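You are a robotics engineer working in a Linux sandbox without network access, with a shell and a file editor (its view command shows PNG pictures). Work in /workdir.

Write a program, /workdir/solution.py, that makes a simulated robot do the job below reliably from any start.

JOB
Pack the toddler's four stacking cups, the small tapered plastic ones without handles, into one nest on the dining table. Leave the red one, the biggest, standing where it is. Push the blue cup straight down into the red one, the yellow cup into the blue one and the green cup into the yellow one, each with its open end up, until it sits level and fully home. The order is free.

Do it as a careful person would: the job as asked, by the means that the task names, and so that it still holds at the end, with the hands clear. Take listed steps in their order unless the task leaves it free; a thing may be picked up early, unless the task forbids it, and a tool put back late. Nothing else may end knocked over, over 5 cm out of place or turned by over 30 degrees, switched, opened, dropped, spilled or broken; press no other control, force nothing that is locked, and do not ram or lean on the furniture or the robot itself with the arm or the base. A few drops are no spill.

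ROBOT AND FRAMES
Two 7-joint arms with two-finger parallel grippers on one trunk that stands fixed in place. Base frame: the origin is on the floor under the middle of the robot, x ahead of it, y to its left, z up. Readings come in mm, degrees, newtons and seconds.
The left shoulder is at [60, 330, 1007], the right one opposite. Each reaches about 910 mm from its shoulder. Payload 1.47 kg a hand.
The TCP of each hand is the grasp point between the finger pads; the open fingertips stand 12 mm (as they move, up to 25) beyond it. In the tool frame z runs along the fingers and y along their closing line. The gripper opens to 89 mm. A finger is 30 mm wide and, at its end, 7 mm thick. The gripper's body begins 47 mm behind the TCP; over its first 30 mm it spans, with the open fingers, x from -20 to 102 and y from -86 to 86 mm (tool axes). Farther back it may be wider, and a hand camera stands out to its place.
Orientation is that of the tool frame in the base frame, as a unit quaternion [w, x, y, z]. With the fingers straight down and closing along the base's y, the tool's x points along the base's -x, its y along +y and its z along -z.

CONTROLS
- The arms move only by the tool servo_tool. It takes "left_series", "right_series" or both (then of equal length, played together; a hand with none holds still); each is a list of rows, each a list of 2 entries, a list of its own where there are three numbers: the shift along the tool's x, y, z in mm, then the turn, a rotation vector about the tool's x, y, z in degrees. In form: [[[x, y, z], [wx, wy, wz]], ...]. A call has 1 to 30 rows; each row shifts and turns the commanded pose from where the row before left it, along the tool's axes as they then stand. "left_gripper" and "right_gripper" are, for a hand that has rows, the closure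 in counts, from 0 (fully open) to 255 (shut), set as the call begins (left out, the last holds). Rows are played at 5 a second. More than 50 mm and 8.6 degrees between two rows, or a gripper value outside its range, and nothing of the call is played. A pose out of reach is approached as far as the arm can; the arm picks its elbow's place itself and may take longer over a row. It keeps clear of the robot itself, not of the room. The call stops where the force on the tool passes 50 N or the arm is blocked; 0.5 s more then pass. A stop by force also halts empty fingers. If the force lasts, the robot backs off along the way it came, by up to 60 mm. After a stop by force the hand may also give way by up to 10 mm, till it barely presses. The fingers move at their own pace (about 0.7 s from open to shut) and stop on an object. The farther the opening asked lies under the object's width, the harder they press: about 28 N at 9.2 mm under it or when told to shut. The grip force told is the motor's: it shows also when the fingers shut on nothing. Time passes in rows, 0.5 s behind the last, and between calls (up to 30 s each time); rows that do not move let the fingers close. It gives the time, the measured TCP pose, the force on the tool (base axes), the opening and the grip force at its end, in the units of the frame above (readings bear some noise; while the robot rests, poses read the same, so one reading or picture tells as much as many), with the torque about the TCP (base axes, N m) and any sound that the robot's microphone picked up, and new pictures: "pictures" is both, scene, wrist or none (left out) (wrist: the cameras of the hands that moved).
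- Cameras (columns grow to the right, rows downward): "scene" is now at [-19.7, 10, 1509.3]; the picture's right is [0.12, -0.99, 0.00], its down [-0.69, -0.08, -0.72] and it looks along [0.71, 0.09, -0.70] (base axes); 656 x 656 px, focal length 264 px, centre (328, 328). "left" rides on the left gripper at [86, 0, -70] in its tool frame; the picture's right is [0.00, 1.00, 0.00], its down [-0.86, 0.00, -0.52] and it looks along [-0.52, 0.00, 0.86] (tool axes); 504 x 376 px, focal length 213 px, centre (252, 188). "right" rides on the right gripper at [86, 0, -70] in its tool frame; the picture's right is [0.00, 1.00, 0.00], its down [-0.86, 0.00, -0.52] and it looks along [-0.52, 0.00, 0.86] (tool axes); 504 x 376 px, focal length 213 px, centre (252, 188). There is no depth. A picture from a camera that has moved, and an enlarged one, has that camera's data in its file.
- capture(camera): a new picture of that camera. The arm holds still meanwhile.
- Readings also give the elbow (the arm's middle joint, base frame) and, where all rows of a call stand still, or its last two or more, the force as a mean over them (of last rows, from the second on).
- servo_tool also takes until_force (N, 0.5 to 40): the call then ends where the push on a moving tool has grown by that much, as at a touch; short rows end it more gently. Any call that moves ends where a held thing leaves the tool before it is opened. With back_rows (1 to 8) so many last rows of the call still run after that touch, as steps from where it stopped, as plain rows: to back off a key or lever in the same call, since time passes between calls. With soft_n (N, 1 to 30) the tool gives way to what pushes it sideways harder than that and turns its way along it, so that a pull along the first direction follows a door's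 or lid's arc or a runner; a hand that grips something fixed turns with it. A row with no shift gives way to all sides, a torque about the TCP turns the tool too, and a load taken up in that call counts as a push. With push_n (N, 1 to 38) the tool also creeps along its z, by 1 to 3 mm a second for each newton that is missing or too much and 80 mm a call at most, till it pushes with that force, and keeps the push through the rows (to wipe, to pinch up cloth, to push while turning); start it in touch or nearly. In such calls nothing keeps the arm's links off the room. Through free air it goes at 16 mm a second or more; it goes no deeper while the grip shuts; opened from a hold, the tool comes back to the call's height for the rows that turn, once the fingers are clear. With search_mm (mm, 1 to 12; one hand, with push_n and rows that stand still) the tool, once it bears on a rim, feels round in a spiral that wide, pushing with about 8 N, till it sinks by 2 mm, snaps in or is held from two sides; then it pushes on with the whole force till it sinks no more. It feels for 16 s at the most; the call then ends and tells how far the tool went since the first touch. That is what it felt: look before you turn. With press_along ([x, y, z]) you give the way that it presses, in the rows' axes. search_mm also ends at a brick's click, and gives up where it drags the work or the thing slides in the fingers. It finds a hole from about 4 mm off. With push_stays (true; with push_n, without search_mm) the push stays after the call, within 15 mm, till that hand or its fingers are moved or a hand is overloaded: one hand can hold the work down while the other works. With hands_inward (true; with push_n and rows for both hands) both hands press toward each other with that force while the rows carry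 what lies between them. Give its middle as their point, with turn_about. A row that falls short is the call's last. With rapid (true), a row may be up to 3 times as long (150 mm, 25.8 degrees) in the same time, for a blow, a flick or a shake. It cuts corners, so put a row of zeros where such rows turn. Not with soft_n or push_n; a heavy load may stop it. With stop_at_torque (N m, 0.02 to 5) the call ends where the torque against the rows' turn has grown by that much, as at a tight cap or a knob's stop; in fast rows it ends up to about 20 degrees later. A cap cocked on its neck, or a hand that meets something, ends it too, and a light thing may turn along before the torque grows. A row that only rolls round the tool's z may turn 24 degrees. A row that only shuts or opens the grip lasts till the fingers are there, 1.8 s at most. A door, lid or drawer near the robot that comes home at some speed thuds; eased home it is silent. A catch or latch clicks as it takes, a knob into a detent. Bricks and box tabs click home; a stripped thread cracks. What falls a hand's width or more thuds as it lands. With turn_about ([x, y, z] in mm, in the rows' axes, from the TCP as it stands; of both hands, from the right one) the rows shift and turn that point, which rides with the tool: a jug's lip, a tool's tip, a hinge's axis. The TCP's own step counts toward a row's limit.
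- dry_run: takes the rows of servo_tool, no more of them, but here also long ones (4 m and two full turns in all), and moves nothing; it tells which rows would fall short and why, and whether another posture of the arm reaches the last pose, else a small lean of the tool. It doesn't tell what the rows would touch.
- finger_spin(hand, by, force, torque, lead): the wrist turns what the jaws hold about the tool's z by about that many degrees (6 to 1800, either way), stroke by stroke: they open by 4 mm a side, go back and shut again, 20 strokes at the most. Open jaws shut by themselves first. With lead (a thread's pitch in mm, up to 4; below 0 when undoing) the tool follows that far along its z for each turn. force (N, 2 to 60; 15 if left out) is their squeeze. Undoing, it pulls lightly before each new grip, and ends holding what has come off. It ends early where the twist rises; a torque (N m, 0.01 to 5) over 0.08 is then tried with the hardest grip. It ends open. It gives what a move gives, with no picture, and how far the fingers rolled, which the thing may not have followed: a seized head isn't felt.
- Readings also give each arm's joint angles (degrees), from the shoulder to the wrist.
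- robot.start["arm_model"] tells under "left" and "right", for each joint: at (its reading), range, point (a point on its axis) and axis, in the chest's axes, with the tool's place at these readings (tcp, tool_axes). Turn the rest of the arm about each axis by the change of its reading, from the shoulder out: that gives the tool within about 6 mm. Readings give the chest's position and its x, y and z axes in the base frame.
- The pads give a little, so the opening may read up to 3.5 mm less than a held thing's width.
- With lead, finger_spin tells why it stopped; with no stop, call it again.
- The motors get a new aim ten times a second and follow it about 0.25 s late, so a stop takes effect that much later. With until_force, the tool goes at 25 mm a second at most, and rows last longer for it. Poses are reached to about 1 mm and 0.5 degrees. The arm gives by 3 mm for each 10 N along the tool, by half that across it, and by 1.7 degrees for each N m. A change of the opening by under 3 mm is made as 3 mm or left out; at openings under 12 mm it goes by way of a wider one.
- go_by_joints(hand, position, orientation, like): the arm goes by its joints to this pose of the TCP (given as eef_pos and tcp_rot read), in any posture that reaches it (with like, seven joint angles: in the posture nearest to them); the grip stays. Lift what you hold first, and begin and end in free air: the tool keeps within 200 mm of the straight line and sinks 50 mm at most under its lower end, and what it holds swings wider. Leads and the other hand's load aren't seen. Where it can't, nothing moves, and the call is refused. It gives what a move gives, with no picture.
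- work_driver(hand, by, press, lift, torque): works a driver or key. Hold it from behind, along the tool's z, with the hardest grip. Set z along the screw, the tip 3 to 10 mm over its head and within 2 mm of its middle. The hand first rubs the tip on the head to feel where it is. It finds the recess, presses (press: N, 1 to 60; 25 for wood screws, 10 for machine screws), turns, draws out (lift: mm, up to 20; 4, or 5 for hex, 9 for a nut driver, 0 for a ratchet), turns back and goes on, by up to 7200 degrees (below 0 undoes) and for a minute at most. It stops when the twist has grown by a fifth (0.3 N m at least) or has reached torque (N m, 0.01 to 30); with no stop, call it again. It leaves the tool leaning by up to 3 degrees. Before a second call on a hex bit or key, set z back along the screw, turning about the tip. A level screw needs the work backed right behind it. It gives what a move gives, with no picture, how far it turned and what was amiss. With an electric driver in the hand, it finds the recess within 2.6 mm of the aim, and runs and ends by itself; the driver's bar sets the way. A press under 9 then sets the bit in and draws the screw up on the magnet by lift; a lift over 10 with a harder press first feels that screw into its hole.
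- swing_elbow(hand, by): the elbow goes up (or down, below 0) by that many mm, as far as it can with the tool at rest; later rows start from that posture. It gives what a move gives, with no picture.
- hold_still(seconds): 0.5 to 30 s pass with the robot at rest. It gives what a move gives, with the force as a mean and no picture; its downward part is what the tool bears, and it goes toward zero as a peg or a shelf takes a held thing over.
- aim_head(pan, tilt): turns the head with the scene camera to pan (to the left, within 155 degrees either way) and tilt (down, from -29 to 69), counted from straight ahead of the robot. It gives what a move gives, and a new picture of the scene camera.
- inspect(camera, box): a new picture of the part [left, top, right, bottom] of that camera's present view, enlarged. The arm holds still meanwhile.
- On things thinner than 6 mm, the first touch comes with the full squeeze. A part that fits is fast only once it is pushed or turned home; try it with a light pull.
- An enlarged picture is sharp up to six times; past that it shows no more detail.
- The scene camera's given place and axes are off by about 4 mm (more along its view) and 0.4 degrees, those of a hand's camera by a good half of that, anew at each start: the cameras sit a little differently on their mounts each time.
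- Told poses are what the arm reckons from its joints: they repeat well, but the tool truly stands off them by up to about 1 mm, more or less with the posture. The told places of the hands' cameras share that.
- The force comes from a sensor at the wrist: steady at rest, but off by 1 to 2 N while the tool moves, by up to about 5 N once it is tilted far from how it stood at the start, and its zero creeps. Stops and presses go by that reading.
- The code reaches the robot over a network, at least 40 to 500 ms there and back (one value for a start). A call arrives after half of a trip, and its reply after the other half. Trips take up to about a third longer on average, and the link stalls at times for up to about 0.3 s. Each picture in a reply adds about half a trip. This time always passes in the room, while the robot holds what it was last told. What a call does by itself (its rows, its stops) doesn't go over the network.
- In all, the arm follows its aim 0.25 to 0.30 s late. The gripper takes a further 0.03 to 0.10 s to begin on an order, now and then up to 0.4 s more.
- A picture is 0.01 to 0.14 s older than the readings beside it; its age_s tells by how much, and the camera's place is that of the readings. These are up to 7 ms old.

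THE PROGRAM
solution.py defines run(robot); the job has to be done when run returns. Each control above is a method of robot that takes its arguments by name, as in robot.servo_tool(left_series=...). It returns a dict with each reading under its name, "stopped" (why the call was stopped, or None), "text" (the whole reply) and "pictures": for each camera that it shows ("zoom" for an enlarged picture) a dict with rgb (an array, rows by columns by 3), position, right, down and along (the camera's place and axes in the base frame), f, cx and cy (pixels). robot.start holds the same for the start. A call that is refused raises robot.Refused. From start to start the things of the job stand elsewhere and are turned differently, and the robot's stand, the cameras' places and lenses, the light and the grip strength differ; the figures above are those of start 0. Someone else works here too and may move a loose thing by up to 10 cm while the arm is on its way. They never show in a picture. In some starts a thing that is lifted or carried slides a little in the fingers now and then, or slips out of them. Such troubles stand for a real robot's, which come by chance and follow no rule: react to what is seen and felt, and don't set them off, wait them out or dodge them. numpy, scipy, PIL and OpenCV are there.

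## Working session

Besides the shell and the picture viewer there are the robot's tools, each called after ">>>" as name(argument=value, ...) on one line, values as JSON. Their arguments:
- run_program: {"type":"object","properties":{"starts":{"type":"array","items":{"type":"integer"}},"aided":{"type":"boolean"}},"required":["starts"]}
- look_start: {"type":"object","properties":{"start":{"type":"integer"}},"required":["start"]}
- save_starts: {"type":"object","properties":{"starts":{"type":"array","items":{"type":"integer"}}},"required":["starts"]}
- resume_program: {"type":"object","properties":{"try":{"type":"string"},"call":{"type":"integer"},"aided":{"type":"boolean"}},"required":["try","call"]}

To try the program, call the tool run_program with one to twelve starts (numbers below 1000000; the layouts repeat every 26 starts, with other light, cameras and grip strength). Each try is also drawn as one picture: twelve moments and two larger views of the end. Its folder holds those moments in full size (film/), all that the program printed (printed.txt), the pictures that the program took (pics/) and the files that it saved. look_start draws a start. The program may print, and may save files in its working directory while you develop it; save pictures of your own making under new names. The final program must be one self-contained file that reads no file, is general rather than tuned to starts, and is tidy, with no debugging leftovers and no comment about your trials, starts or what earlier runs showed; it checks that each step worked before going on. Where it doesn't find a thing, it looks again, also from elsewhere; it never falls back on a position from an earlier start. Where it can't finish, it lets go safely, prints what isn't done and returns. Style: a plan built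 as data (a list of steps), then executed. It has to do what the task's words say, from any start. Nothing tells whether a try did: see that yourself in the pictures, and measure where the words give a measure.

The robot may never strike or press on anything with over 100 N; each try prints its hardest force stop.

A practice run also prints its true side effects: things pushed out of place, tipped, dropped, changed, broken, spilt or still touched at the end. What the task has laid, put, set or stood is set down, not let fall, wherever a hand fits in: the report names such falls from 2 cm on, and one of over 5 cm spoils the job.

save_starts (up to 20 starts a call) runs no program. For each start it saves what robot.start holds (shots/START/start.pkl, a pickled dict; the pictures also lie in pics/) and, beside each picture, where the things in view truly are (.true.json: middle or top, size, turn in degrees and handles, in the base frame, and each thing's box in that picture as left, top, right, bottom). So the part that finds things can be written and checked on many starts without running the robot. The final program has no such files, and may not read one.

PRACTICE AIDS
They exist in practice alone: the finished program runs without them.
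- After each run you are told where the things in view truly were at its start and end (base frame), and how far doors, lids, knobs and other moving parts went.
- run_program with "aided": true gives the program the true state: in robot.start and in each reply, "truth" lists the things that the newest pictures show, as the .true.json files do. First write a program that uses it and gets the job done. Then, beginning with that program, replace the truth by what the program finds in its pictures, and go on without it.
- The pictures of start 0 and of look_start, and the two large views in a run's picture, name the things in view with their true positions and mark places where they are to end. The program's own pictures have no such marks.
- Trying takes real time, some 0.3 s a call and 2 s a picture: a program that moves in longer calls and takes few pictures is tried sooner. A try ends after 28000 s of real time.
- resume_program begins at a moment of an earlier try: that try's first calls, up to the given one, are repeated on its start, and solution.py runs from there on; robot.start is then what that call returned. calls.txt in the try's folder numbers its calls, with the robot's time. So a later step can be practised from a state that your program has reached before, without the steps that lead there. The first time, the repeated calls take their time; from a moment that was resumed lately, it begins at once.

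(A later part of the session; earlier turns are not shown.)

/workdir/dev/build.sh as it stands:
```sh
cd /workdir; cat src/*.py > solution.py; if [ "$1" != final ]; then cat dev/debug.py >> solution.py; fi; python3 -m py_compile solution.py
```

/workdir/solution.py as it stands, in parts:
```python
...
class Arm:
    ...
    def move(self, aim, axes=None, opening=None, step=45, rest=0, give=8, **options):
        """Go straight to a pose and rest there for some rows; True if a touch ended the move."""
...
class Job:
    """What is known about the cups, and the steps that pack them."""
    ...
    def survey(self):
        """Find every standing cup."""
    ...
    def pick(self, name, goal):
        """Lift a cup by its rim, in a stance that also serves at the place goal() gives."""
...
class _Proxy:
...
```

View /workdir/dev/v.png

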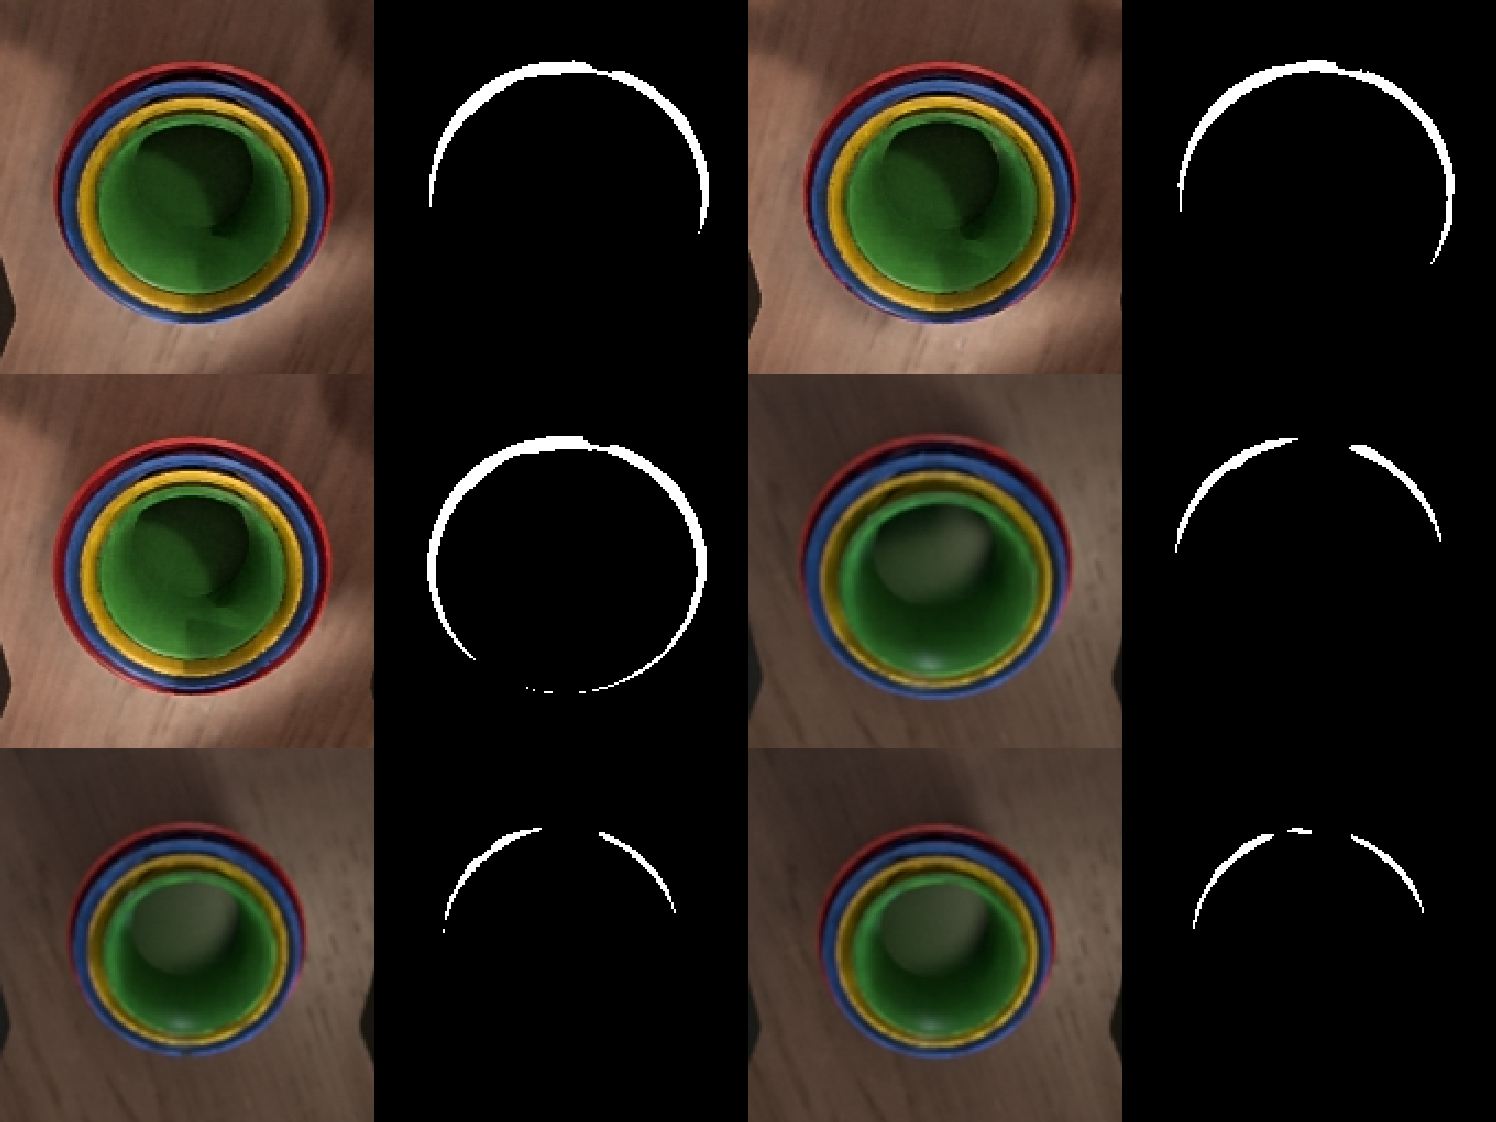

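```bash
cd /workdir && cat > dev/s1.py <<'E'
def run(robot):
    r=_Proxy(robot); job=Job(r)
    job.survey()
    job.pick('yellow',lambda:job.places['blue'])
    arm=job.arm
    p=arm.aim.copy()
    arm.move(p-[120,0,0])
    try:
        for i in range(20): arm.move(arm.aim,rest=1)
        for i in range(40): arm.move(arm.aim+[0,20*(1 if i%8<4 else -1),0])
    except Trouble as e:
        print(e)
        for i in range(3): r.hold_still(seconds=0.5)
E
sh dev/build.sh; cat dev/s1.py >> solution.py
```

```text
(no output)
```

>>> run_program(starts=[2,28,54,4,5,6], aided=true)

```text
start 2: the program ran to its end; ended at 96 s after 71 calls; force stops 0; side effects: toycup is still touched; picture: runs/033_start2/film.png
truly, at the start (base frame, mm): stacking cup middle [652.0, -106.0, 775.0], turned 171.0 degrees; stacking cup middle [820.0, -30.0, 778.0], turned -87.0 degrees; stacking cup middle [874.0, 214.0, 772.0], turned 144.0 degrees; stacking cup middle [620.0, 100.0, 769.0], turned 158.0 degrees
truly, at the end (base frame, mm): stacking cup middle [652.0, -106.0, 775.0], turned 171.0 degrees; stacking cup middle [820.0, -30.0, 778.0], turned -87.0 degrees; stacking cup middle [752.0, 215.0, 846.0], turned 150.0 degrees; stacking cup middle [620.0, 100.0, 769.0], turned 158.0 degrees; lunch box lid middle [1130.0, 248.0, 804.0], turned to -0.0 degrees (shut 0.0, open 130.0); salt shaker middle [1100.0, 50.0, 794.0], turned -90.0 degrees; lunch box middle [1130.0, 250.0, 775.0], turned 0.0 degrees
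truly, parts that move: lunch box lid turns from 0 (shut) to 130 (open) degrees: -0 at the start, -0 to -0 on the way, -0 at the end
 servo  l t78.2 [752.6, 251.8, 880.1] F[0.1, 0.2, 0.0] w66.4 g17.3
     TRUE b[652, -106, 775]y171 r[820, -30, 778]y-87 y[752, 252, 846]y150T2 g[620, 100, 769]y158
58 servo  l t79.2 [752.6, 272.8, 879.3] F[0.0, 0.3, 0.2] w66.4 g16.0
     TRUE b[652, -106, 775]y171 r[820, -30, 778]y-87 y[752, 274, 845]y150T2 g[620, 100, 769]y158
59 servo  l t80.8 [752.3, 292.9, 879.8] F[-0.1, -0.1, -0.2] w66.4 g16.4
     TRUE b[652, -106, 775]y171 r[820, -30, 778]y-87 y[752, 294, 846]y150T2 g[620, 100, 769]y158
60 servo  l t82.5 [752.5, 274.6, 879.7] F[0.2, 0.0, -0.1] w66.4 g16.7
     TRUE b[652, -106, 775]y171 r[820, -30, 778]y-87 y[752, 275, 846]y150T2 g[620, 100, 769]y158
61 servo  l t84.2 [752.4, 254.0, 879.9] F[0.1, 0.0, 0.2] w66.4 g16.9
     TRUE b[652, -106, 775]y171 r[820, -30, 778]y-87 y[752, 255, 846]y150T2 g[620, 100, 769]y158
62 servo  l t85.2 [752.1, 233.2, 880.0] F[0.1, 0.0, 0.1] w66.4 g16.9
     TRUE b[652, -106, 775]y171 r[820, -30, 778]y-87 y[752, 234, 846]y150T2 g[620, 100, 769]y158
63 servo  l t86.3 [752.6, 213.6, 879.9] F[-0.2, -0.3, 0.0] w66.4 g16.3
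     TRUE b[652, -106, 775]y171 r[820, -30, 778]y-87 y[752, 214, 846]y150T2 g[620, 100, 769]y158
64 servo  l t87.9 [752.3, 233.1, 880.6] F[0.3, 0.1, -0.1] w66.4 g16.9
     TRUE b[652, -106, 775]y171 r[820, -30, 778]y-87 y[752, 234, 847]y150T2 g[620, 100, 769]y158
65 servo  l t88.9 [752.4, 253.5, 880.1] F[0.0, 0.3, 0.1] w66.4 g16.5
     TRUE b[652, -106, 775]y171 r[820, -30, 778]y-87 y[752, 254, 846]y150T2 g[620, 100, 769]y158
66 servo  l t90.0 [751.9, 273.3, 879.6] F[0.1, 0.2, -0.1] w66.4 g16.1
     TRUE b[652, -106, 775]y171 r[820, -30, 778]y-87 y[752, 274, 846]y150T2 g[620, 100, 769]y158
67 servo  l t91.0 [752.1, 292.5, 879.9] F[0.1, 0.0, 0.1] w66.4 g16.4
     TRUE b[652, -106, 775]y171 r[820, -30, 778]y-87 y[752, 293, 846]y150T2 g[620, 100, 769]y158
68 servo  l t92.7 [752.4, 274.4, 880.0] F[-0.1, 0.2, 0.1] w66.4 g16.5
     TRUE b[652, -106, 775]y171 r[820, -30, 778]y-87 y[752, 275, 846]y150T2 g[620, 100, 769]y158
69 servo  l t93.7 [752.1, 253.3, 879.7] F[0.0, 0.0, -0.2] w66.4 g16.7
     TRUE b[652, -106, 775]y171 r[820, -30, 778]y-87 y[752, 254, 846]y150T2 g[620, 100, 769]y158
70 servo  l t94.7 [752.4, 234.3, 879.9] F[0.0, -0.2, 0.0] w66.4 g16.1
     TRUE b[652, -106, 775]y171 r[820, -30, 778]y-87 y[752, 235, 846]y150T2 g[620, 100, 769]y158
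71 servo  l t95.8 [751.9, 214.0, 879.9] F[-0.2, 0.2, 0.2] w66.4 g16.8
     TRUE b[652, -106, 775]y171 r[820, -30, 778]y-87 y[752, 214, 846]y150T2 g[620, 100, 769]y158

start 28: the program ran to its end; ended at 107 s after 71 calls; force stops 0; side effects: toycup is still touched; picture: runs/033_start28/film.png
truly, at the start (base frame, mm): stacking cup middle [652.0, -106.0, 775.0], turned 171.0 degrees; stacking cup middle [820.0, -30.0, 778.0], turned -87.0 degrees; stacking cup middle [874.0, 214.0, 772.0], turned 144.0 degrees; stacking cup middle [620.0, 100.0, 769.0], turned 158.0 degrees
truly, at the end (base frame, mm): stacking cup middle [652.0, -106.0, 775.0], turned 171.0 degrees; stacking cup middle [820.0, -30.0, 778.0], turned -87.0 degrees; stacking cup middle [755.0, 214.0, 846.0], turned 145.0 degrees; stacking cup middle [620.0, 100.0, 769.0], turned 158.0 degrees; lunch box lid middle [1130.0, 248.0, 804.0], turned to -0.0 degrees (shut 0.0, open 130.0); salt shaker middle [1100.0, 50.0, 794.0], turned -90.0 degrees; lunch box middle [1130.0, 250.0, 775.0], turned 0.0 degrees
truly, parts that move: lunch box lid turns from 0 (shut) to 130 (open) degrees: -0 at the start, -0 to -0 on the way, -0 at the end
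y158
57 servo  l t88.3 [751.9, 253.7, 879.4] F[-1.0, 0.9, -0.4] w68.4 g15.4
     TRUE b[652, -106, 775]y171 r[820, -30, 778]y-87 y[755, 254, 847]y145 g[620, 100, 769]y158
58 servo  l t89.5 [751.2, 274.1, 879.4] F[-0.8, 0.7, -0.6] w68.4 g16.0
     TRUE b[652, -106, 775]y171 r[820, -30, 778]y-87 y[754, 274, 846]y145 g[620, 100, 769]y158
59 servo  l t90.7 [751.7, 293.3, 879.6] F[-1.2, 0.8, -1.0] w68.4 g15.8
     TRUE b[652, -106, 775]y171 r[820, -30, 778]y-87 y[755, 294, 847]y145 g[620, 100, 769]y158
60 servo  l t92.6 [751.3, 274.2, 879.6] F[-1.1, 0.5, -0.5] w68.4 g15.9
     TRUE b[652, -106, 775]y171 r[820, -30, 778]y-87 y[754, 274, 846]y145 g[620, 100, 769]y158
61 servo  l t93.8 [751.8, 253.0, 879.7] F[-0.3, 0.3, -0.7] w67.9 g15.6
     TRUE b[652, -106, 775]y171 r[820, -30, 778]y-87 y[755, 253, 847]y145 g[620, 100, 769]y158
62 servo  l t95.1 [752.0, 233.4, 880.1] F[-1.4, 0.2, -0.4] w67.9 g16.1
     TRUE b[652, -106, 775]y171 r[820, -30, 778]y-87 y[755, 234, 847]y145 g[620, 100, 769]y158
63 servo  l t96.4 [751.5, 213.6, 880.3] F[-1.5, 0.2, -0.3] w67.9 g16.2
     TRUE b[652, -106, 775]y171 r[820, -30, 778]y-87 y[755, 214, 847]y145 g[620, 100, 769]y158
64 servo  l t98.3 [751.8, 232.7, 879.8] F[-1.2, 1.1, -0.7] w67.9 g16.3
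     TRUE b[652, -106, 775]y171 r[820, -30, 778]y-87 y[755, 233, 847]y145 g[620, 100, 769]y158
65 servo  l t99.3 [751.5, 250.4, 879.4] F[-1.1, 0.3, -0.4] w67.9 g15.8
     TRUE b[652, -106, 775]y171 r[820, -30, 778]y-87 y[754, 251, 846]y145 g[620, 100, 769]y158
66 servo  l t100.6 [751.2, 272.9, 879.8] F[-1.1, 0.4, -1.0] w67.9 g16.2
     TRUE b[652, -106, 775]y171 r[820, -30, 778]y-87 y[755, 273, 847]y145 g[620, 100, 769]y158
67 servo  l t101.8 [752.0, 292.6, 879.9] F[-1.2, 1.0, 0.1] w67.9 g15.7
     TRUE b[652, -106, 775]y171 r[820, -30, 778]y-87 y[755, 293, 847]y145 g[620, 100, 769]y158
68 servo  l t103.7 [751.4, 274.1, 879.7] F[-1.1, 0.9, -0.3] w67.9 g16.0
     TRUE b[652, -106, 775]y171 r[820, -30, 778]y-87 y[754, 274, 847]y145 g[620, 100, 769]y158
69 servo  l t104.9 [751.4, 253.0, 879.7] F[-1.0, 0.2, -0.4] w67.9 g16.3
     TRUE b[652, -106, 775]y171 r[820, -30, 778]y-87 y[754, 253, 847]y145 g[620, 100, 769]y158
70 servo  l t106.1 [751.6, 233.0, 879.3] F[-1.1, 0.4, -1.0] w67.9 g16.0
     TRUE b[652, -106, 775]y171 r[820, -30, 778]y-87 y[754, 233, 846]y145 g[620, 100, 769]y158
71 servo  l t107.3 [751.7, 213.1, 879.7] F[-1.1, 0.7, -1.2] w67.9 g16.2
     TRUE b[652, -106, 775]y171 r[820, -30, 778]y-87 y[755, 213, 847]y145 g[620, 100, 769]y158

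start 54: the program ran to its end; ended at 89 s after 71 calls; force stops 0; side effects: toycup is still touched; picture: runs/033_start54/film.png
truly, at the start (base frame, mm): stacking cup middle [652.0, -106.0, 775.0], turned 171.0 degrees; stacking cup middle [820.0, -30.0, 778.0], turned -87.0 degrees; stacking cup middle [874.0, 214.0, 772.0], turned 144.0 degrees; stacking cup middle [620.0, 100.0, 769.0], turned 158.0 degrees
truly, at the end (base frame, mm): stacking cup middle [652.0, -106.0, 775.0], turned 171.0 degrees; stacking cup middle [820.0, -30.0, 778.0], turned -87.0 degrees; stacking cup middle [755.0, 218.0, 849.0], turned 149.0 degrees; stacking cup middle [620.0, 100.0, 769.0], turned 158.0 degrees; lunch box lid middle [1130.0, 248.0, 804.0], turned to -0.0 degrees (shut 0.0, open 130.0); salt shaker middle [1100.0, 50.0, 794.0], turned -90.0 degrees; lunch box middle [1130.0, 250.0, 775.0], turned 0.0 degrees
truly, parts that move: lunch box lid turns from 0 (shut) to 130 (open) degrees: -0 at the start, -0 to -0 on the way, -0 at the end
.0, 254.0, 879.6] F[-0.3, 0.0, -0.2] w66.4 g15.1
     TRUE b[652, -106, 775]y171 r[820, -30, 778]y-87 y[755, 255, 849]y149T8 g[620, 100, 769]y158
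58 servo  l t74.6 [751.9, 274.3, 879.2] F[-0.4, 0.3, 0.2] w66.4 g15.5
     TRUE b[652, -106, 775]y171 r[820, -30, 778]y-87 y[754, 275, 848]y149T8 g[620, 100, 769]y158
59 servo  l t75.5 [751.3, 294.8, 879.9] F[0.2, 0.4, 0.0] w66.4 g15.4
     TRUE b[652, -106, 775]y171 r[820, -30, 778]y-87 y[754, 296, 849]y149T8 g[620, 100, 769]y158
60 servo  l t77.0 [751.5, 275.9, 880.0] F[-0.3, -0.3, 0.0] w66.4 g14.8
     TRUE b[652, -106, 775]y171 r[820, -30, 778]y-87 y[754, 277, 849]y149T8 g[620, 100, 769]y158
61 servo  l t78.6 [752.0, 254.1, 879.7] F[-0.3, -0.1, -0.1] w66.4 g15.6
     TRUE b[652, -106, 775]y171 r[820, -30, 778]y-87 y[755, 255, 849]y149T8 g[620, 100, 769]y158
62 servo  l t79.5 [751.5, 234.0, 880.1] F[-0.3, -0.2, 0.0] w66.4 g15.0
     TRUE b[652, -106, 775]y171 r[820, -30, 778]y-87 y[754, 235, 849]y149T8 g[620, 100, 769]y158
63 servo  l t80.5 [751.7, 214.1, 879.9] F[-0.2, -0.4, -0.2] w66.4 g15.1
     TRUE b[652, -106, 775]y171 r[820, -30, 778]y-87 y[754, 215, 849]y149T8 g[620, 100, 769]y158
64 servo  l t81.2 [751.0, 232.6, 879.1] F[-0.3, -0.9, -0.1] w66.4 g15.2
     TRUE b[652, -106, 775]y171 r[820, -30, 778]y-87 y[754, 233, 848]y149T8 g[620, 100, 769]y158
65 servo  l t82.2 [751.4, 255.0, 879.6] F[-0.1, 0.1, 0.2] w66.4 g15.3
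     TRUE b[652, -106, 775]y171 r[820, -30, 778]y-87 y[754, 256, 849]y149T8 g[620, 100, 769]y158
66 servo  l t83.7 [751.6, 273.8, 879.7] F[-0.3, -0.1, -0.2] w66.4 g15.3
     TRUE b[652, -106, 775]y171 r[820, -30, 778]y-87 y[754, 275, 849]y149T8 g[620, 100, 769]y158
67 servo  l t84.6 [751.3, 293.7, 880.0] F[-0.2, -0.2, -0.4] w66.4 g15.5
     TRUE b[652, -106, 775]y171 r[820, -30, 778]y-87 y[754, 295, 849]y149T8 g[620, 100, 769]y158
68 servo  l t86.2 [751.7, 275.2, 879.9] F[-0.1, -0.3, -0.3] w66.4 g14.8
     TRUE b[652, -106, 775]y171 r[820, -30, 778]y-87 y[754, 276, 849]y149T8 g[620, 100, 769]y158
69 servo  l t87.1 [751.6, 254.5, 879.8] F[-0.3, -0.3, -0.6] w66.4 g15.5
     TRUE b[652, -106, 775]y171 r[820, -30, 778]y-87 y[754, 255, 849]y149T8 g[620, 100, 769]y158
70 servo  l t88.0 [752.0, 234.7, 879.8] F[-0.2, 0.0, -0.2] w66.4 g15.1
     TRUE b[652, -106, 775]y171 r[820, -30, 778]y-87 y[755, 236, 849]y149T8 g[620, 100, 769]y158
71 servo  l t88.8 [752.2, 217.3, 879.7] F[0.3, 0.4, -0.4] w66.4 g15.4
     TRUE b[652, -106, 775]y171 r[820, -30, 778]y-87 y[755, 218, 849]y149T8 g[620, 100, 769]y158

start 4: the program ran to its end; ended at 82 s after 71 calls; force stops 0; side effects: toycup is still touched; picture: runs/033_start4/film.png
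truly, at the start (base frame, mm): stacking cup middle [597.0, 41.0, 775.0], turned 14.0 degrees; stacking cup middle [841.0, -2.0, 778.0], turned -111.0 degrees; stacking cup middle [648.0, 195.0, 772.0], turned 76.0 degrees; stacking cup middle [543.0, 187.0, 769.0], turned -78.0 degrees
truly, at the end (base frame, mm): stacking cup middle [597.0, 41.0, 775.0], turned 14.0 degrees; stacking cup middle [841.0, -2.0, 778.0], turned -111.0 degrees; stacking cup middle [528.0, 195.0, 847.0], turned 76.0 degrees; stacking cup middle [543.0, 187.0, 769.0], turned -78.0 degrees
truly, parts that move: lunch box lid turns from 0 (shut) to 130 (open) degrees: -0 at the start, -0 to -0 on the way, -0 at the end
    TRUE b[597, 41, 775]y14 r[841, -2, 778]y-111 y[529, 214, 848]y76 g[543, 187, 769]y-78
57 servo  l t69.3 [530.4, 233.9, 881.0] F[-0.2, 0.4, 0.1] w71.5 g27.7
     TRUE b[597, 41, 775]y14 r[841, -2, 778]y-111 y[529, 234, 848]y76 g[543, 187, 769]y-78
58 servo  l t70.2 [530.3, 254.0, 880.4] F[0.4, 0.2, 0.0] w71.5 g27.6
     TRUE b[597, 41, 775]y14 r[841, -2, 778]y-111 y[529, 254, 848]y76 g[543, 187, 769]y-78
59 servo  l t71.1 [530.3, 274.6, 880.4] F[0.0, 0.6, 0.2] w71.5 g27.5
     TRUE b[597, 41, 775]y14 r[841, -2, 778]y-111 y[528, 275, 847]y76 g[543, 187, 769]y-78
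60 servo  l t72.0 [530.3, 254.5, 879.5] F[0.3, 0.6, -0.2] w71.5 g27.3
     TRUE b[597, 41, 775]y14 r[841, -2, 778]y-111 y[528, 255, 847]y76 g[543, 187, 769]y-78
61 servo  l t73.0 [529.9, 234.9, 880.3] F[0.4, 0.3, 0.1] w71.5 g27.1
     TRUE b[597, 41, 775]y14 r[841, -2, 778]y-111 y[528, 235, 847]y76 g[543, 187, 769]y-78
62 servo  l t73.9 [530.9, 214.5, 880.2] F[0.3, 0.9, -0.2] w71.5 g27.5
     TRUE b[597, 41, 775]y14 r[841, -2, 778]y-111 y[529, 215, 847]y76 g[543, 187, 769]y-78
63 servo  l t74.8 [530.8, 194.3, 879.8] F[0.2, 0.3, -0.2] w71.5 g27.3
     TRUE b[597, 41, 775]y14 r[841, -2, 778]y-111 y[529, 195, 847]y76 g[543, 187, 769]y-78
64 servo  l t75.7 [530.2, 213.8, 879.9] F[0.0, 0.5, -0.3] w71.5 g27.4
     TRUE b[597, 41, 775]y14 r[841, -2, 778]y-111 y[528, 214, 847]y76 g[543, 187, 769]y-78
65 servo  l t76.7 [530.5, 234.6, 880.0] F[0.2, -0.1, 0.1] w71.5 g28.1
     TRUE b[597, 41, 775]y14 r[841, -2, 778]y-111 y[529, 235, 847]y76 g[543, 187, 769]y-78
66 servo  l t77.6 [529.8, 254.4, 880.0] F[-0.2, 0.0, 0.5] w71.5 g27.9
     TRUE b[597, 41, 775]y14 r[841, -2, 778]y-111 y[528, 254, 847]y76 g[543, 187, 769]y-78
67 servo  l t78.5 [530.7, 273.6, 880.1] F[0.0, 0.7, -0.1] w71.5 g27.3
     TRUE b[597, 41, 775]y14 r[841, -2, 778]y-111 y[529, 274, 847]y76 g[543, 187, 769]y-78
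68 servo  l t79.5 [530.3, 254.0, 880.8] F[0.7, 0.3, 0.1] w71.5 g28.0
     TRUE b[597, 41, 775]y14 r[841, -2, 778]y-111 y[529, 254, 848]y76 g[543, 187, 769]y-78
69 servo  l t80.4 [530.7, 234.2, 880.5] F[0.6, 0.8, -0.4] w71.5 g27.1
     TRUE b[597, 41, 775]y14 r[841, -2, 778]y-111 y[529, 234, 848]y76 g[543, 187, 769]y-78
70 servo  l t81.3 [529.7, 214.0, 880.1] F[-0.1, 0.7, 0.3] w71.5 g27.6
     TRUE b[597, 41, 775]y14 r[841, -2, 778]y-111 y[528, 214, 847]y76 g[543, 187, 769]y-78
71 servo  l t82.3 [530.4, 194.8, 880.1] F[0.0, 1.2, 0.2] w71.5 g27.9
     TRUE b[597, 41, 775]y14 r[841, -2, 778]y-111 y[528, 195, 847]y76 g[543, 187, 769]y-78

start 5: the program ran to its end; ended at 90 s after 74 calls; force stops 0; side effects: toycup is still touched; picture: runs/033_start5/film.png
truly, at the start (base frame, mm): stacking cup middle [640.0, -27.0, 775.0], turned -142.0 degrees; stacking cup middle [805.0, 95.0, 778.0], turned 140.0 degrees; stacking cup middle [590.0, 356.0, 772.0], turned -114.0 degrees; stacking cup middle [652.0, 202.0, 769.0], turned 103.0 degrees
truly, at the end (base frame, mm): stacking cup middle [640.0, -27.0, 775.0], turned -142.0 degrees; stacking cup middle [805.0, 95.0, 778.0], turned 140.0 degrees; stacking cup middle [458.0, 257.0, 847.0], turned -114.0 degrees; stacking cup middle [652.0, 202.0, 769.0], turned 103.0 degrees
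 769]y103
60 servo  l t76.7 [459.1, 297.2, 880.7] F[-0.4, 0.0, -0.5] w69.1 g16.5
     TRUE b[640, -27, 775]y-142 r[805, 95, 778]y140 y[457, 297, 848]y-114 g[652, 202, 769]y103
61 servo  l t77.7 [459.0, 317.1, 880.6] F[-0.3, -0.2, -0.2] w69.1 g16.2
     TRUE b[640, -27, 775]y-142 r[805, 95, 778]y140 y[457, 317, 848]y-113 g[652, 202, 769]y103
62 servo  l t78.6 [460.0, 337.0, 880.3] F[-0.2, 0.1, 0.2] w69.1 g16.4
     TRUE b[640, -27, 775]y-142 r[805, 95, 778]y140 y[458, 337, 847]y-114 g[652, 202, 769]y103
63 servo  l t79.7 [459.2, 317.3, 880.2] F[-0.4, 0.3, -0.5] w69.1 g16.5
     TRUE b[640, -27, 775]y-142 r[805, 95, 778]y140 y[457, 317, 847]y-114 g[652, 202, 769]y103
64 servo  l t80.7 [459.6, 297.3, 880.0] F[-0.4, 0.2, -0.4] w69.1 g16.1
     TRUE b[640, -27, 775]y-142 r[805, 95, 778]y140 y[458, 297, 847]y-113 g[652, 202, 769]y103
65 servo  l t81.6 [459.6, 277.0, 879.8] F[-0.4, 0.2, -0.4] w69.1 g16.1
     TRUE b[640, -27, 775]y-142 r[805, 95, 778]y140 y[458, 277, 847]y-114 g[652, 202, 769]y103
66 servo  l t82.6 [459.7, 257.5, 880.6] F[-0.2, 0.2, 0.0] w69.1 g15.7
     TRUE b[640, -27, 775]y-142 r[805, 95, 778]y140 y[458, 258, 848]y-114 g[652, 202, 769]y103
67 servo  l t83.5 [459.7, 277.0, 880.5] F[-0.3, 0.3, -0.1] w69.1 g16.3
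     TRUE b[640, -27, 775]y-142 r[805, 95, 778]y140 y[458, 277, 847]y-114 g[652, 202, 769]y103
68 servo  l t84.5 [459.4, 297.2, 880.3] F[-0.4, -0.2, -0.4] w69.1 g16.1
     TRUE b[640, -27, 775]y-142 r[805, 95, 778]y140 y[458, 297, 847]y-114 g[652, 202, 769]y103
69 servo  l t85.4 [459.5, 317.7, 880.1] F[-0.4, 0.1, -0.2] w69.1 g16.2
     TRUE b[640, -27, 775]y-142 r[805, 95, 778]y140 y[458, 318, 847]y-114 g[652, 202, 769]y103
70 servo  l t86.4 [459.4, 337.5, 880.3] F[-0.4, 0.0, -0.2] w69.1 g16.1
     TRUE b[640, -27, 775]y-142 r[805, 95, 778]y140 y[458, 337, 847]y-114 g[652, 202, 769]y103
71 servo  l t87.3 [459.5, 317.0, 880.0] F[-0.4, 0.3, -0.2] w69.1 g16.0
     TRUE b[640, -27, 775]y-142 r[805, 95, 778]y140 y[458, 317, 847]y-114 g[652, 202, 769]y103
72 servo  l t88.3 [459.6, 297.0, 880.0] F[-0.5, 0.1, -0.2] w69.1 g15.9
     TRUE b[640, -27, 775]y-142 r[805, 95, 778]y140 y[458, 297, 847]y-114 g[652, 202, 769]y103
73 servo  l t89.3 [459.2, 277.8, 879.7] F[-0.3, 0.5, -0.1] w69.1 g16.3
     TRUE b[640, -27, 775]y-142 r[805, 95, 778]y140 y[457, 278, 847]y-114 g[652, 202, 769]y103
74 servo  l t90.2 [459.7, 257.3, 879.9] F[-0.4, 0.2, -0.3] w69.1 g15.8
     TRUE b[640, -27, 775]y-142 r[805, 95, 778]y140 y[458, 258, 847]y-114 g[652, 202, 769]y103

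start 6: the program ran to its end; ended at 95 s after 71 calls; force stops 0; side effects: toycup is still touched; picture: runs/033_start6/film.png
truly, at the start (base frame, mm): stacking cup middle [586.0, -60.0, 775.0], turned 18.0 degrees; stacking cup middle [812.0, 10.0, 778.0], turned -79.0 degrees; stacking cup middle [730.0, 144.0, 772.0], turned 111.0 degrees; stacking cup middle [744.0, -121.0, 769.0], turned -137.0 degrees
truly, at the end (base frame, mm): stacking cup middle [586.0, -60.0, 775.0], turned 18.0 degrees; stacking cup middle [812.0, 10.0, 778.0], turned -79.0 degrees; stacking cup middle [610.0, 143.0, 847.0], turned 111.0 degrees; stacking cup middle [744.0, -121.0, 769.0], turned -137.0 degrees
truly, parts that move: lunch box lid turns from 0 (shut) to 130 (open) degrees: -0 at the start, -0 to -0 on the way, -0 at the end
, 163, 848]y111 g[744, -121, 769]y-137
57 servo  l t77.9 [610.8, 182.9, 880.0] F[-0.1, 0.2, 0.2] w71.1 g18.6
     TRUE b[586, -60, 775]y18 r[812, 10, 778]y-79 y[610, 184, 848]y111 g[744, -121, 769]y-137
58 servo  l t79.1 [611.1, 202.8, 879.8] F[0.0, 0.1, 0.2] w71.1 g19.3
     TRUE b[586, -60, 775]y18 r[812, 10, 778]y-79 y[610, 204, 847]y111 g[744, -121, 769]y-137
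59 servo  l t80.3 [610.7, 222.3, 879.8] F[-0.3, 0.0, -0.3] w71.1 g18.7
     TRUE b[586, -60, 775]y18 r[812, 10, 778]y-79 y[610, 223, 847]y111 g[744, -121, 769]y-137
60 servo  l t81.4 [610.9, 203.4, 879.8] F[0.2, 0.4, -0.1] w71.1 g18.4
     TRUE b[586, -60, 775]y18 r[812, 10, 778]y-79 y[610, 204, 848]y111 g[744, -121, 769]y-137
61 servo  l t82.5 [610.7, 183.0, 880.2] F[0.1, -0.2, 0.5] w71.1 g19.2
     TRUE b[586, -60, 775]y18 r[812, 10, 778]y-79 y[610, 184, 848]y111 g[744, -121, 769]y-137
62 servo  l t83.7 [611.2, 163.0, 879.8] F[-0.1, -0.2, 0.2] w71.1 g18.5
     TRUE b[586, -60, 775]y18 r[812, 10, 778]y-79 y[610, 164, 847]y111 g[744, -121, 769]y-137
63 servo  l t84.9 [610.9, 142.4, 879.3] F[-0.1, -0.3, 0.0] w71.1 g18.8
     TRUE b[586, -60, 775]y18 r[812, 10, 778]y-79 y[610, 143, 847]y111 g[744, -121, 769]y-137
64 servo  l t86.1 [611.1, 162.6, 879.5] F[0.0, 0.4, 0.1] w71.1 g19.0
     TRUE b[586, -60, 775]y18 r[812, 10, 778]y-79 y[610, 164, 847]y111 g[744, -121, 769]y-137
65 servo  l t87.3 [610.6, 182.4, 879.5] F[-0.2, -0.1, 0.1] w71.1 g19.3
     TRUE b[586, -60, 775]y18 r[812, 10, 778]y-79 y[609, 183, 847]y111 g[744, -121, 769]y-137
66 servo  l t88.5 [611.2, 202.3, 879.3] F[0.2, 0.3, 0.0] w71.1 g19.6
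     TRUE b[586, -60, 775]y18 r[812, 10, 778]y-79 y[610, 203, 847]y111 g[744, -121, 769]y-137
67 servo  l t89.7 [610.6, 222.4, 879.5] F[-0.1, 0.2, 0.3] w71.1 g19.1
     TRUE b[586, -60, 775]y18 r[812, 10, 778]y-79 y[609, 223, 847]y111 g[744, -121, 769]y-137
68 servo  l t90.9 [610.7, 203.0, 879.6] F[0.0, 0.1, 0.1] w71.1 g18.6
     TRUE b[586, -60, 775]y18 r[812, 10, 778]y-79 y[609, 204, 847]y111 g[744, -121, 769]y-137
69 servo  l t92.0 [611.2, 183.2, 879.5] F[0.1, 0.2, -0.3] w71.1 g18.9
     TRUE b[586, -60, 775]y18 r[812, 10, 778]y-79 y[610, 184, 847]y111 g[744, -121, 769]y-137
70 servo  l t93.2 [611.2, 162.5, 880.1] F[-0.1, -0.2, -0.1] w71.1 g18.3
     TRUE b[586, -60, 775]y18 r[812, 10, 778]y-79 y[610, 163, 848]y111 g[744, -121, 769]y-137
71 servo  l t94.4 [610.9, 142.2, 879.8] F[0.1, 0.2, 0.5] w71.1 g18.9
     TRUE b[586, -60, 775]y18 r[812, 10, 778]y-79 y[610, 143, 847]y111 g[744, -121, 769]y-137
```

```bash
cd /workdir && ls && ls src dev && cat src/a_head.py src/b_see.py src/c_cal.py
```

```text
__pycache__
dev
pics
runs
shots
solution.py
src
start0
dev:
E.pkl
build.sh
c1.py
data.py
debug.py
e1.py
e10.py
e11.py
e12.py
e2.py
e3.py
e4.py
e5.py
e6.py
e7.py
e8.py
e9.py
fing0.py
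lib0.py
m1.png
m2.png
mont.py
pp.sh
prof.py
s1.py
seen.py
t1.py
t2.py
t3.py
t4.py
v.png
v2.png

src:
a_head.py
b_see.py
c_cal.py
d_arm.py
e_job.py
"""Nest four stacking cups inside the red one, and press each of them home.

Lengths are in mm, angles in degrees, forces in N, all in the robot's base frame.
"""
from collections import namedtuple

import cv2
import numpy as np
from scipy.ndimage import gaussian_filter1d, map_coordinates
from scipy.optimize import least_squares
from scipy.spatial.transform import Rotation

# rim, foot: radii; seat: how far its foot stands over that of the next bigger cup when it
# is home; ride: how much higher it can hang when its facets bear on those of that cup.
Cup = namedtuple("Cup", "rim foot height seat ride slack")
CUPS = {
    "red": Cup(46, 38, 56, 0.0, 0.0, 0.0),
    "blue": Cup(41, 34, 50, 8.5, 7.5, 1.7),
    "yellow": Cup(36, 29.5, 44, 6.0, 7.0, 2.2),
    "green": Cup(31, 25, 38, 4.0, 3.0, 5.0),
}
TABLE = 750.0  # height of the table top
UP = np.array([0.0, 0.0, 1.0])


# ---------------------------------------------------------------------------- seeing

TINT_LIMIT = {"red": 0.52, "yellow": 0.42, "green": 0.12, "blue": 0.12}
ANGLES = np.linspace(0, 2 * np.pi, 48, endpoint=False)
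SPOKES = np.column_stack([np.cos(ANGLES), np.sin(ANGLES)])


def project(picture, points):
    """Pixel places (column, row) of points; a pixel's middle lies at whole numbers."""
    offset = np.asarray(points, float) - picture["position"]
    depth = np.maximum(offset @ picture["along"], 1.0)
    return np.stack([picture["cx"] - 0.5 + picture["f"] * (offset @ picture["right"]) / depth,
                     picture["cy"] - 0.5 + picture["f"] * (offset @ picture["down"]) / depth], -1)


def sample(image, pixels):
    """The image's values at these pixel places; nan outside the picture."""
    return map_coordinates(image, [pixels[..., 1], pixels[..., 0]], order=1, cval=np.nan)


def colour_map(picture, name):
    """How strongly each pixel shows this cup's colour, and a mask of those that do."""
    rgb = cv2.GaussianBlur(picture["rgb"].astype(np.float32), (0, 0), 0.7)
    r, g, b = rgb.transpose(2, 0, 1)
    excess = {"red": r - np.maximum(g, b), "yellow": np.minimum(r, g) - b,
              "green": g - np.maximum(r, b), "blue": b - np.maximum(r, g)}[name]
    return excess, (excess > TINT_LIMIT[name] * (rgb.max(2) + 12)).astype(np.float32)


def outline(picture, name, places, spokes=SPOKES):
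    """The outermost pixel along each spoke of a cup that stands upright at each place."""
    cup = CUPS[name]
    ring = np.column_stack([SPOKES, np.zeros(len(SPOKES))])
    shape = np.vstack([ring * cup.rim + UP * cup.height, ring * cup.foot]) + UP * TABLE
    feet = np.column_stack([places, np.zeros(len(places))])
    pixels = project(picture, feet[:, None] + shape)
    outermost = (pixels @ spokes.T).argmax(1)
    return np.take_along_axis(pixels, outermost[..., None], 1)


def rough_place(picture, name, mask, region):
    """The place in the region (two corners) where the cup's outline fits the mask best."""
    places = np.mgrid[region[0][0]:region[1][0]:4.0, region[0][1]:region[1][1]:4.0].reshape(2, -1).T
    middles = np.column_stack([places, np.full(len(places), TABLE + 0.7 * CUPS[name].height)])
    scale = picture["f"] / np.maximum((middles - picture["position"]) @ picture["along"], 1.0)
    gaps = cv2.distanceTransform((mask == 0).astype(np.uint8), cv2.DIST_L2, 3)
    likely = sample(gaps, project(picture, middles)) < CUPS[name].rim * scale
    if not likely.any():
        return None
    places, margin, spokes = places[likely], 3.5 * scale[likely, None, None], SPOKES[::2]
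    edges = outline(picture, name, places, spokes)
    contrast = sample(mask, edges - margin * spokes) - sample(mask, edges + margin * spokes)
    return places[np.nan_to_num(contrast).sum(1).argmax()]


def edge_offsets(image, pixels, normals, reach):
    """How far along each normal the image falls most steeply, and how steeply."""
    steps = np.arange(-reach - 1, reach + 1.01, 0.5)
    profiles = sample(image, pixels[:, None] + steps[:, None] * normals[:, None])
    fall = np.nan_to_num(profiles[:, :-2] - profiles[:, 2:])
    peak = fall[:, 1:-1].argmax(1) + 1
    before, top, after = (fall[np.arange(len(fall)), peak + k] for k in (-1, 0, 1))
    shift = np.clip(0.5 * (after - before) / np.maximum(2 * top - before - after, 1e-6), -1, 1)
    return steps[peak + 1] + 0.5 * shift, top


def find_cup(picture, names, region):
    """Where the upright cup names[0], which holds the other names, stands in the region.

    Gives its place and the share of its outline that the picture bears out.
    """
    name = names[0]
    strength, mask = colour_map(picture, name)
    whole = np.max([mask] + [colour_map(picture, inner)[1] for inner in names[1:]], 0)
    whole = cv2.morphologyEx(whole, cv2.MORPH_CLOSE, np.ones((5, 5)))
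    place = rough_place(picture, name, whole, region)
    if place is None:
        return None, 0.0
    scale = picture["f"] / np.linalg.norm([*place, TABLE + CUPS[name].height] - picture["position"])
    swell = 0.0
    for reach in (5 * scale + 1, 3 * scale + 1, 3):
        pixels = outline(picture, name, place[None])[0]
        pixels += SPOKES * edge_offsets(strength, pixels, SPOKES, reach)[0][:, None]
        inside = np.maximum(sample(mask, pixels - 1.5 * SPOKES), sample(mask, pixels - 3 * SPOKES))
        good = (inside > 0.5) & (sample(mask, pixels + 3 * SPOKES) < 0.5)

        def misfit(guess):
            gap = ((outline(picture, name, guess[None, :2])[0] - pixels) * SPOKES).sum(1)
            return np.append((gap + guess[2] * scale)[good], guess[2])

        if good.sum() < 10:
            return None, 0.0
        fit = least_squares(misfit, [*place, swell], loss="cauchy", f_scale=0.5, diff_step=1e-4)
        place, swell = fit.x[:2], fit.x[2]
    borne_out = np.abs(fit.fun[:-1]) < max(1.0, scale)
    return place, borne_out.sum() / len(SPOKES) * (abs(swell) < max(2.5, 1 / scale))


# Straight edges of the open finger on the tool's +y side, as its camera sees them against
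# what lies beyond; they run round the finger's tip, in the tool's axes.
FINGER_EDGES = [((15, 51.3, -4), (15, 51.3, 7)), ((14.1, 50.6, 11), (14.1, 48, 11)),
                ((9, 44.6, 10.5), (-11, 44.6, 10.5)), ((-15, 44.7, 5), (-15, 44.7, -20))]


def mount_error(picture, tcp, axes):
    """How far a hand camera sits from its told place (tool axes), judged by the open fingers.

    Gives None where the picture doesn't show their edges clearly.
    """
    marks, normals = [], []
    for side in (1, -1):
        for edge in FINGER_EDGES:
            line = tcp + (np.linspace(*edge, 8) * [1, side, 1]) @ axes.T
            du, dv = np.diff(project(picture, line[[0, -1]]), axis=0)[0]
            marks.append(line)
            normals.append(np.tile(side * np.array([-dv, du]) / np.hypot(du, dv), (8, 1)))
    marks, normals = np.vstack(marks), np.vstack(normals)
    light = cv2.GaussianBlur(picture["rgb"].max(2).astype(np.float32), (0, 0), 0.7)

    def seen(error):
        return project(picture, marks - (error @ axes.T)[..., None, :])

    errors = np.mgrid[-10:10.1, -10:10.1, -10:10.1].reshape(3, -1).T
    pixels = seen(errors)
    rise = sample(light, pixels + 1.5 * normals) - sample(light, pixels - 1.5 * normals)
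    error = errors[np.clip(np.nan_to_num(rise), -25, 25).sum(1).argmax()]
    for _ in range(2):
        pixels = seen(error)
        offsets, steepness = edge_offsets(-light, pixels, normals, 2)
        pixels += offsets[:, None] * normals
        clear = steepness > 4
        if clear.mean() < 0.7:
            return None
        fit = least_squares(lambda e: ((seen(e) - pixels) * normals).sum(1)[clear], error,
                            loss="cauchy", f_scale=0.5)
        error = fit.x
    return error if np.sum(np.abs(fit.fun) < 1) > 0.7 * len(marks) else None
```

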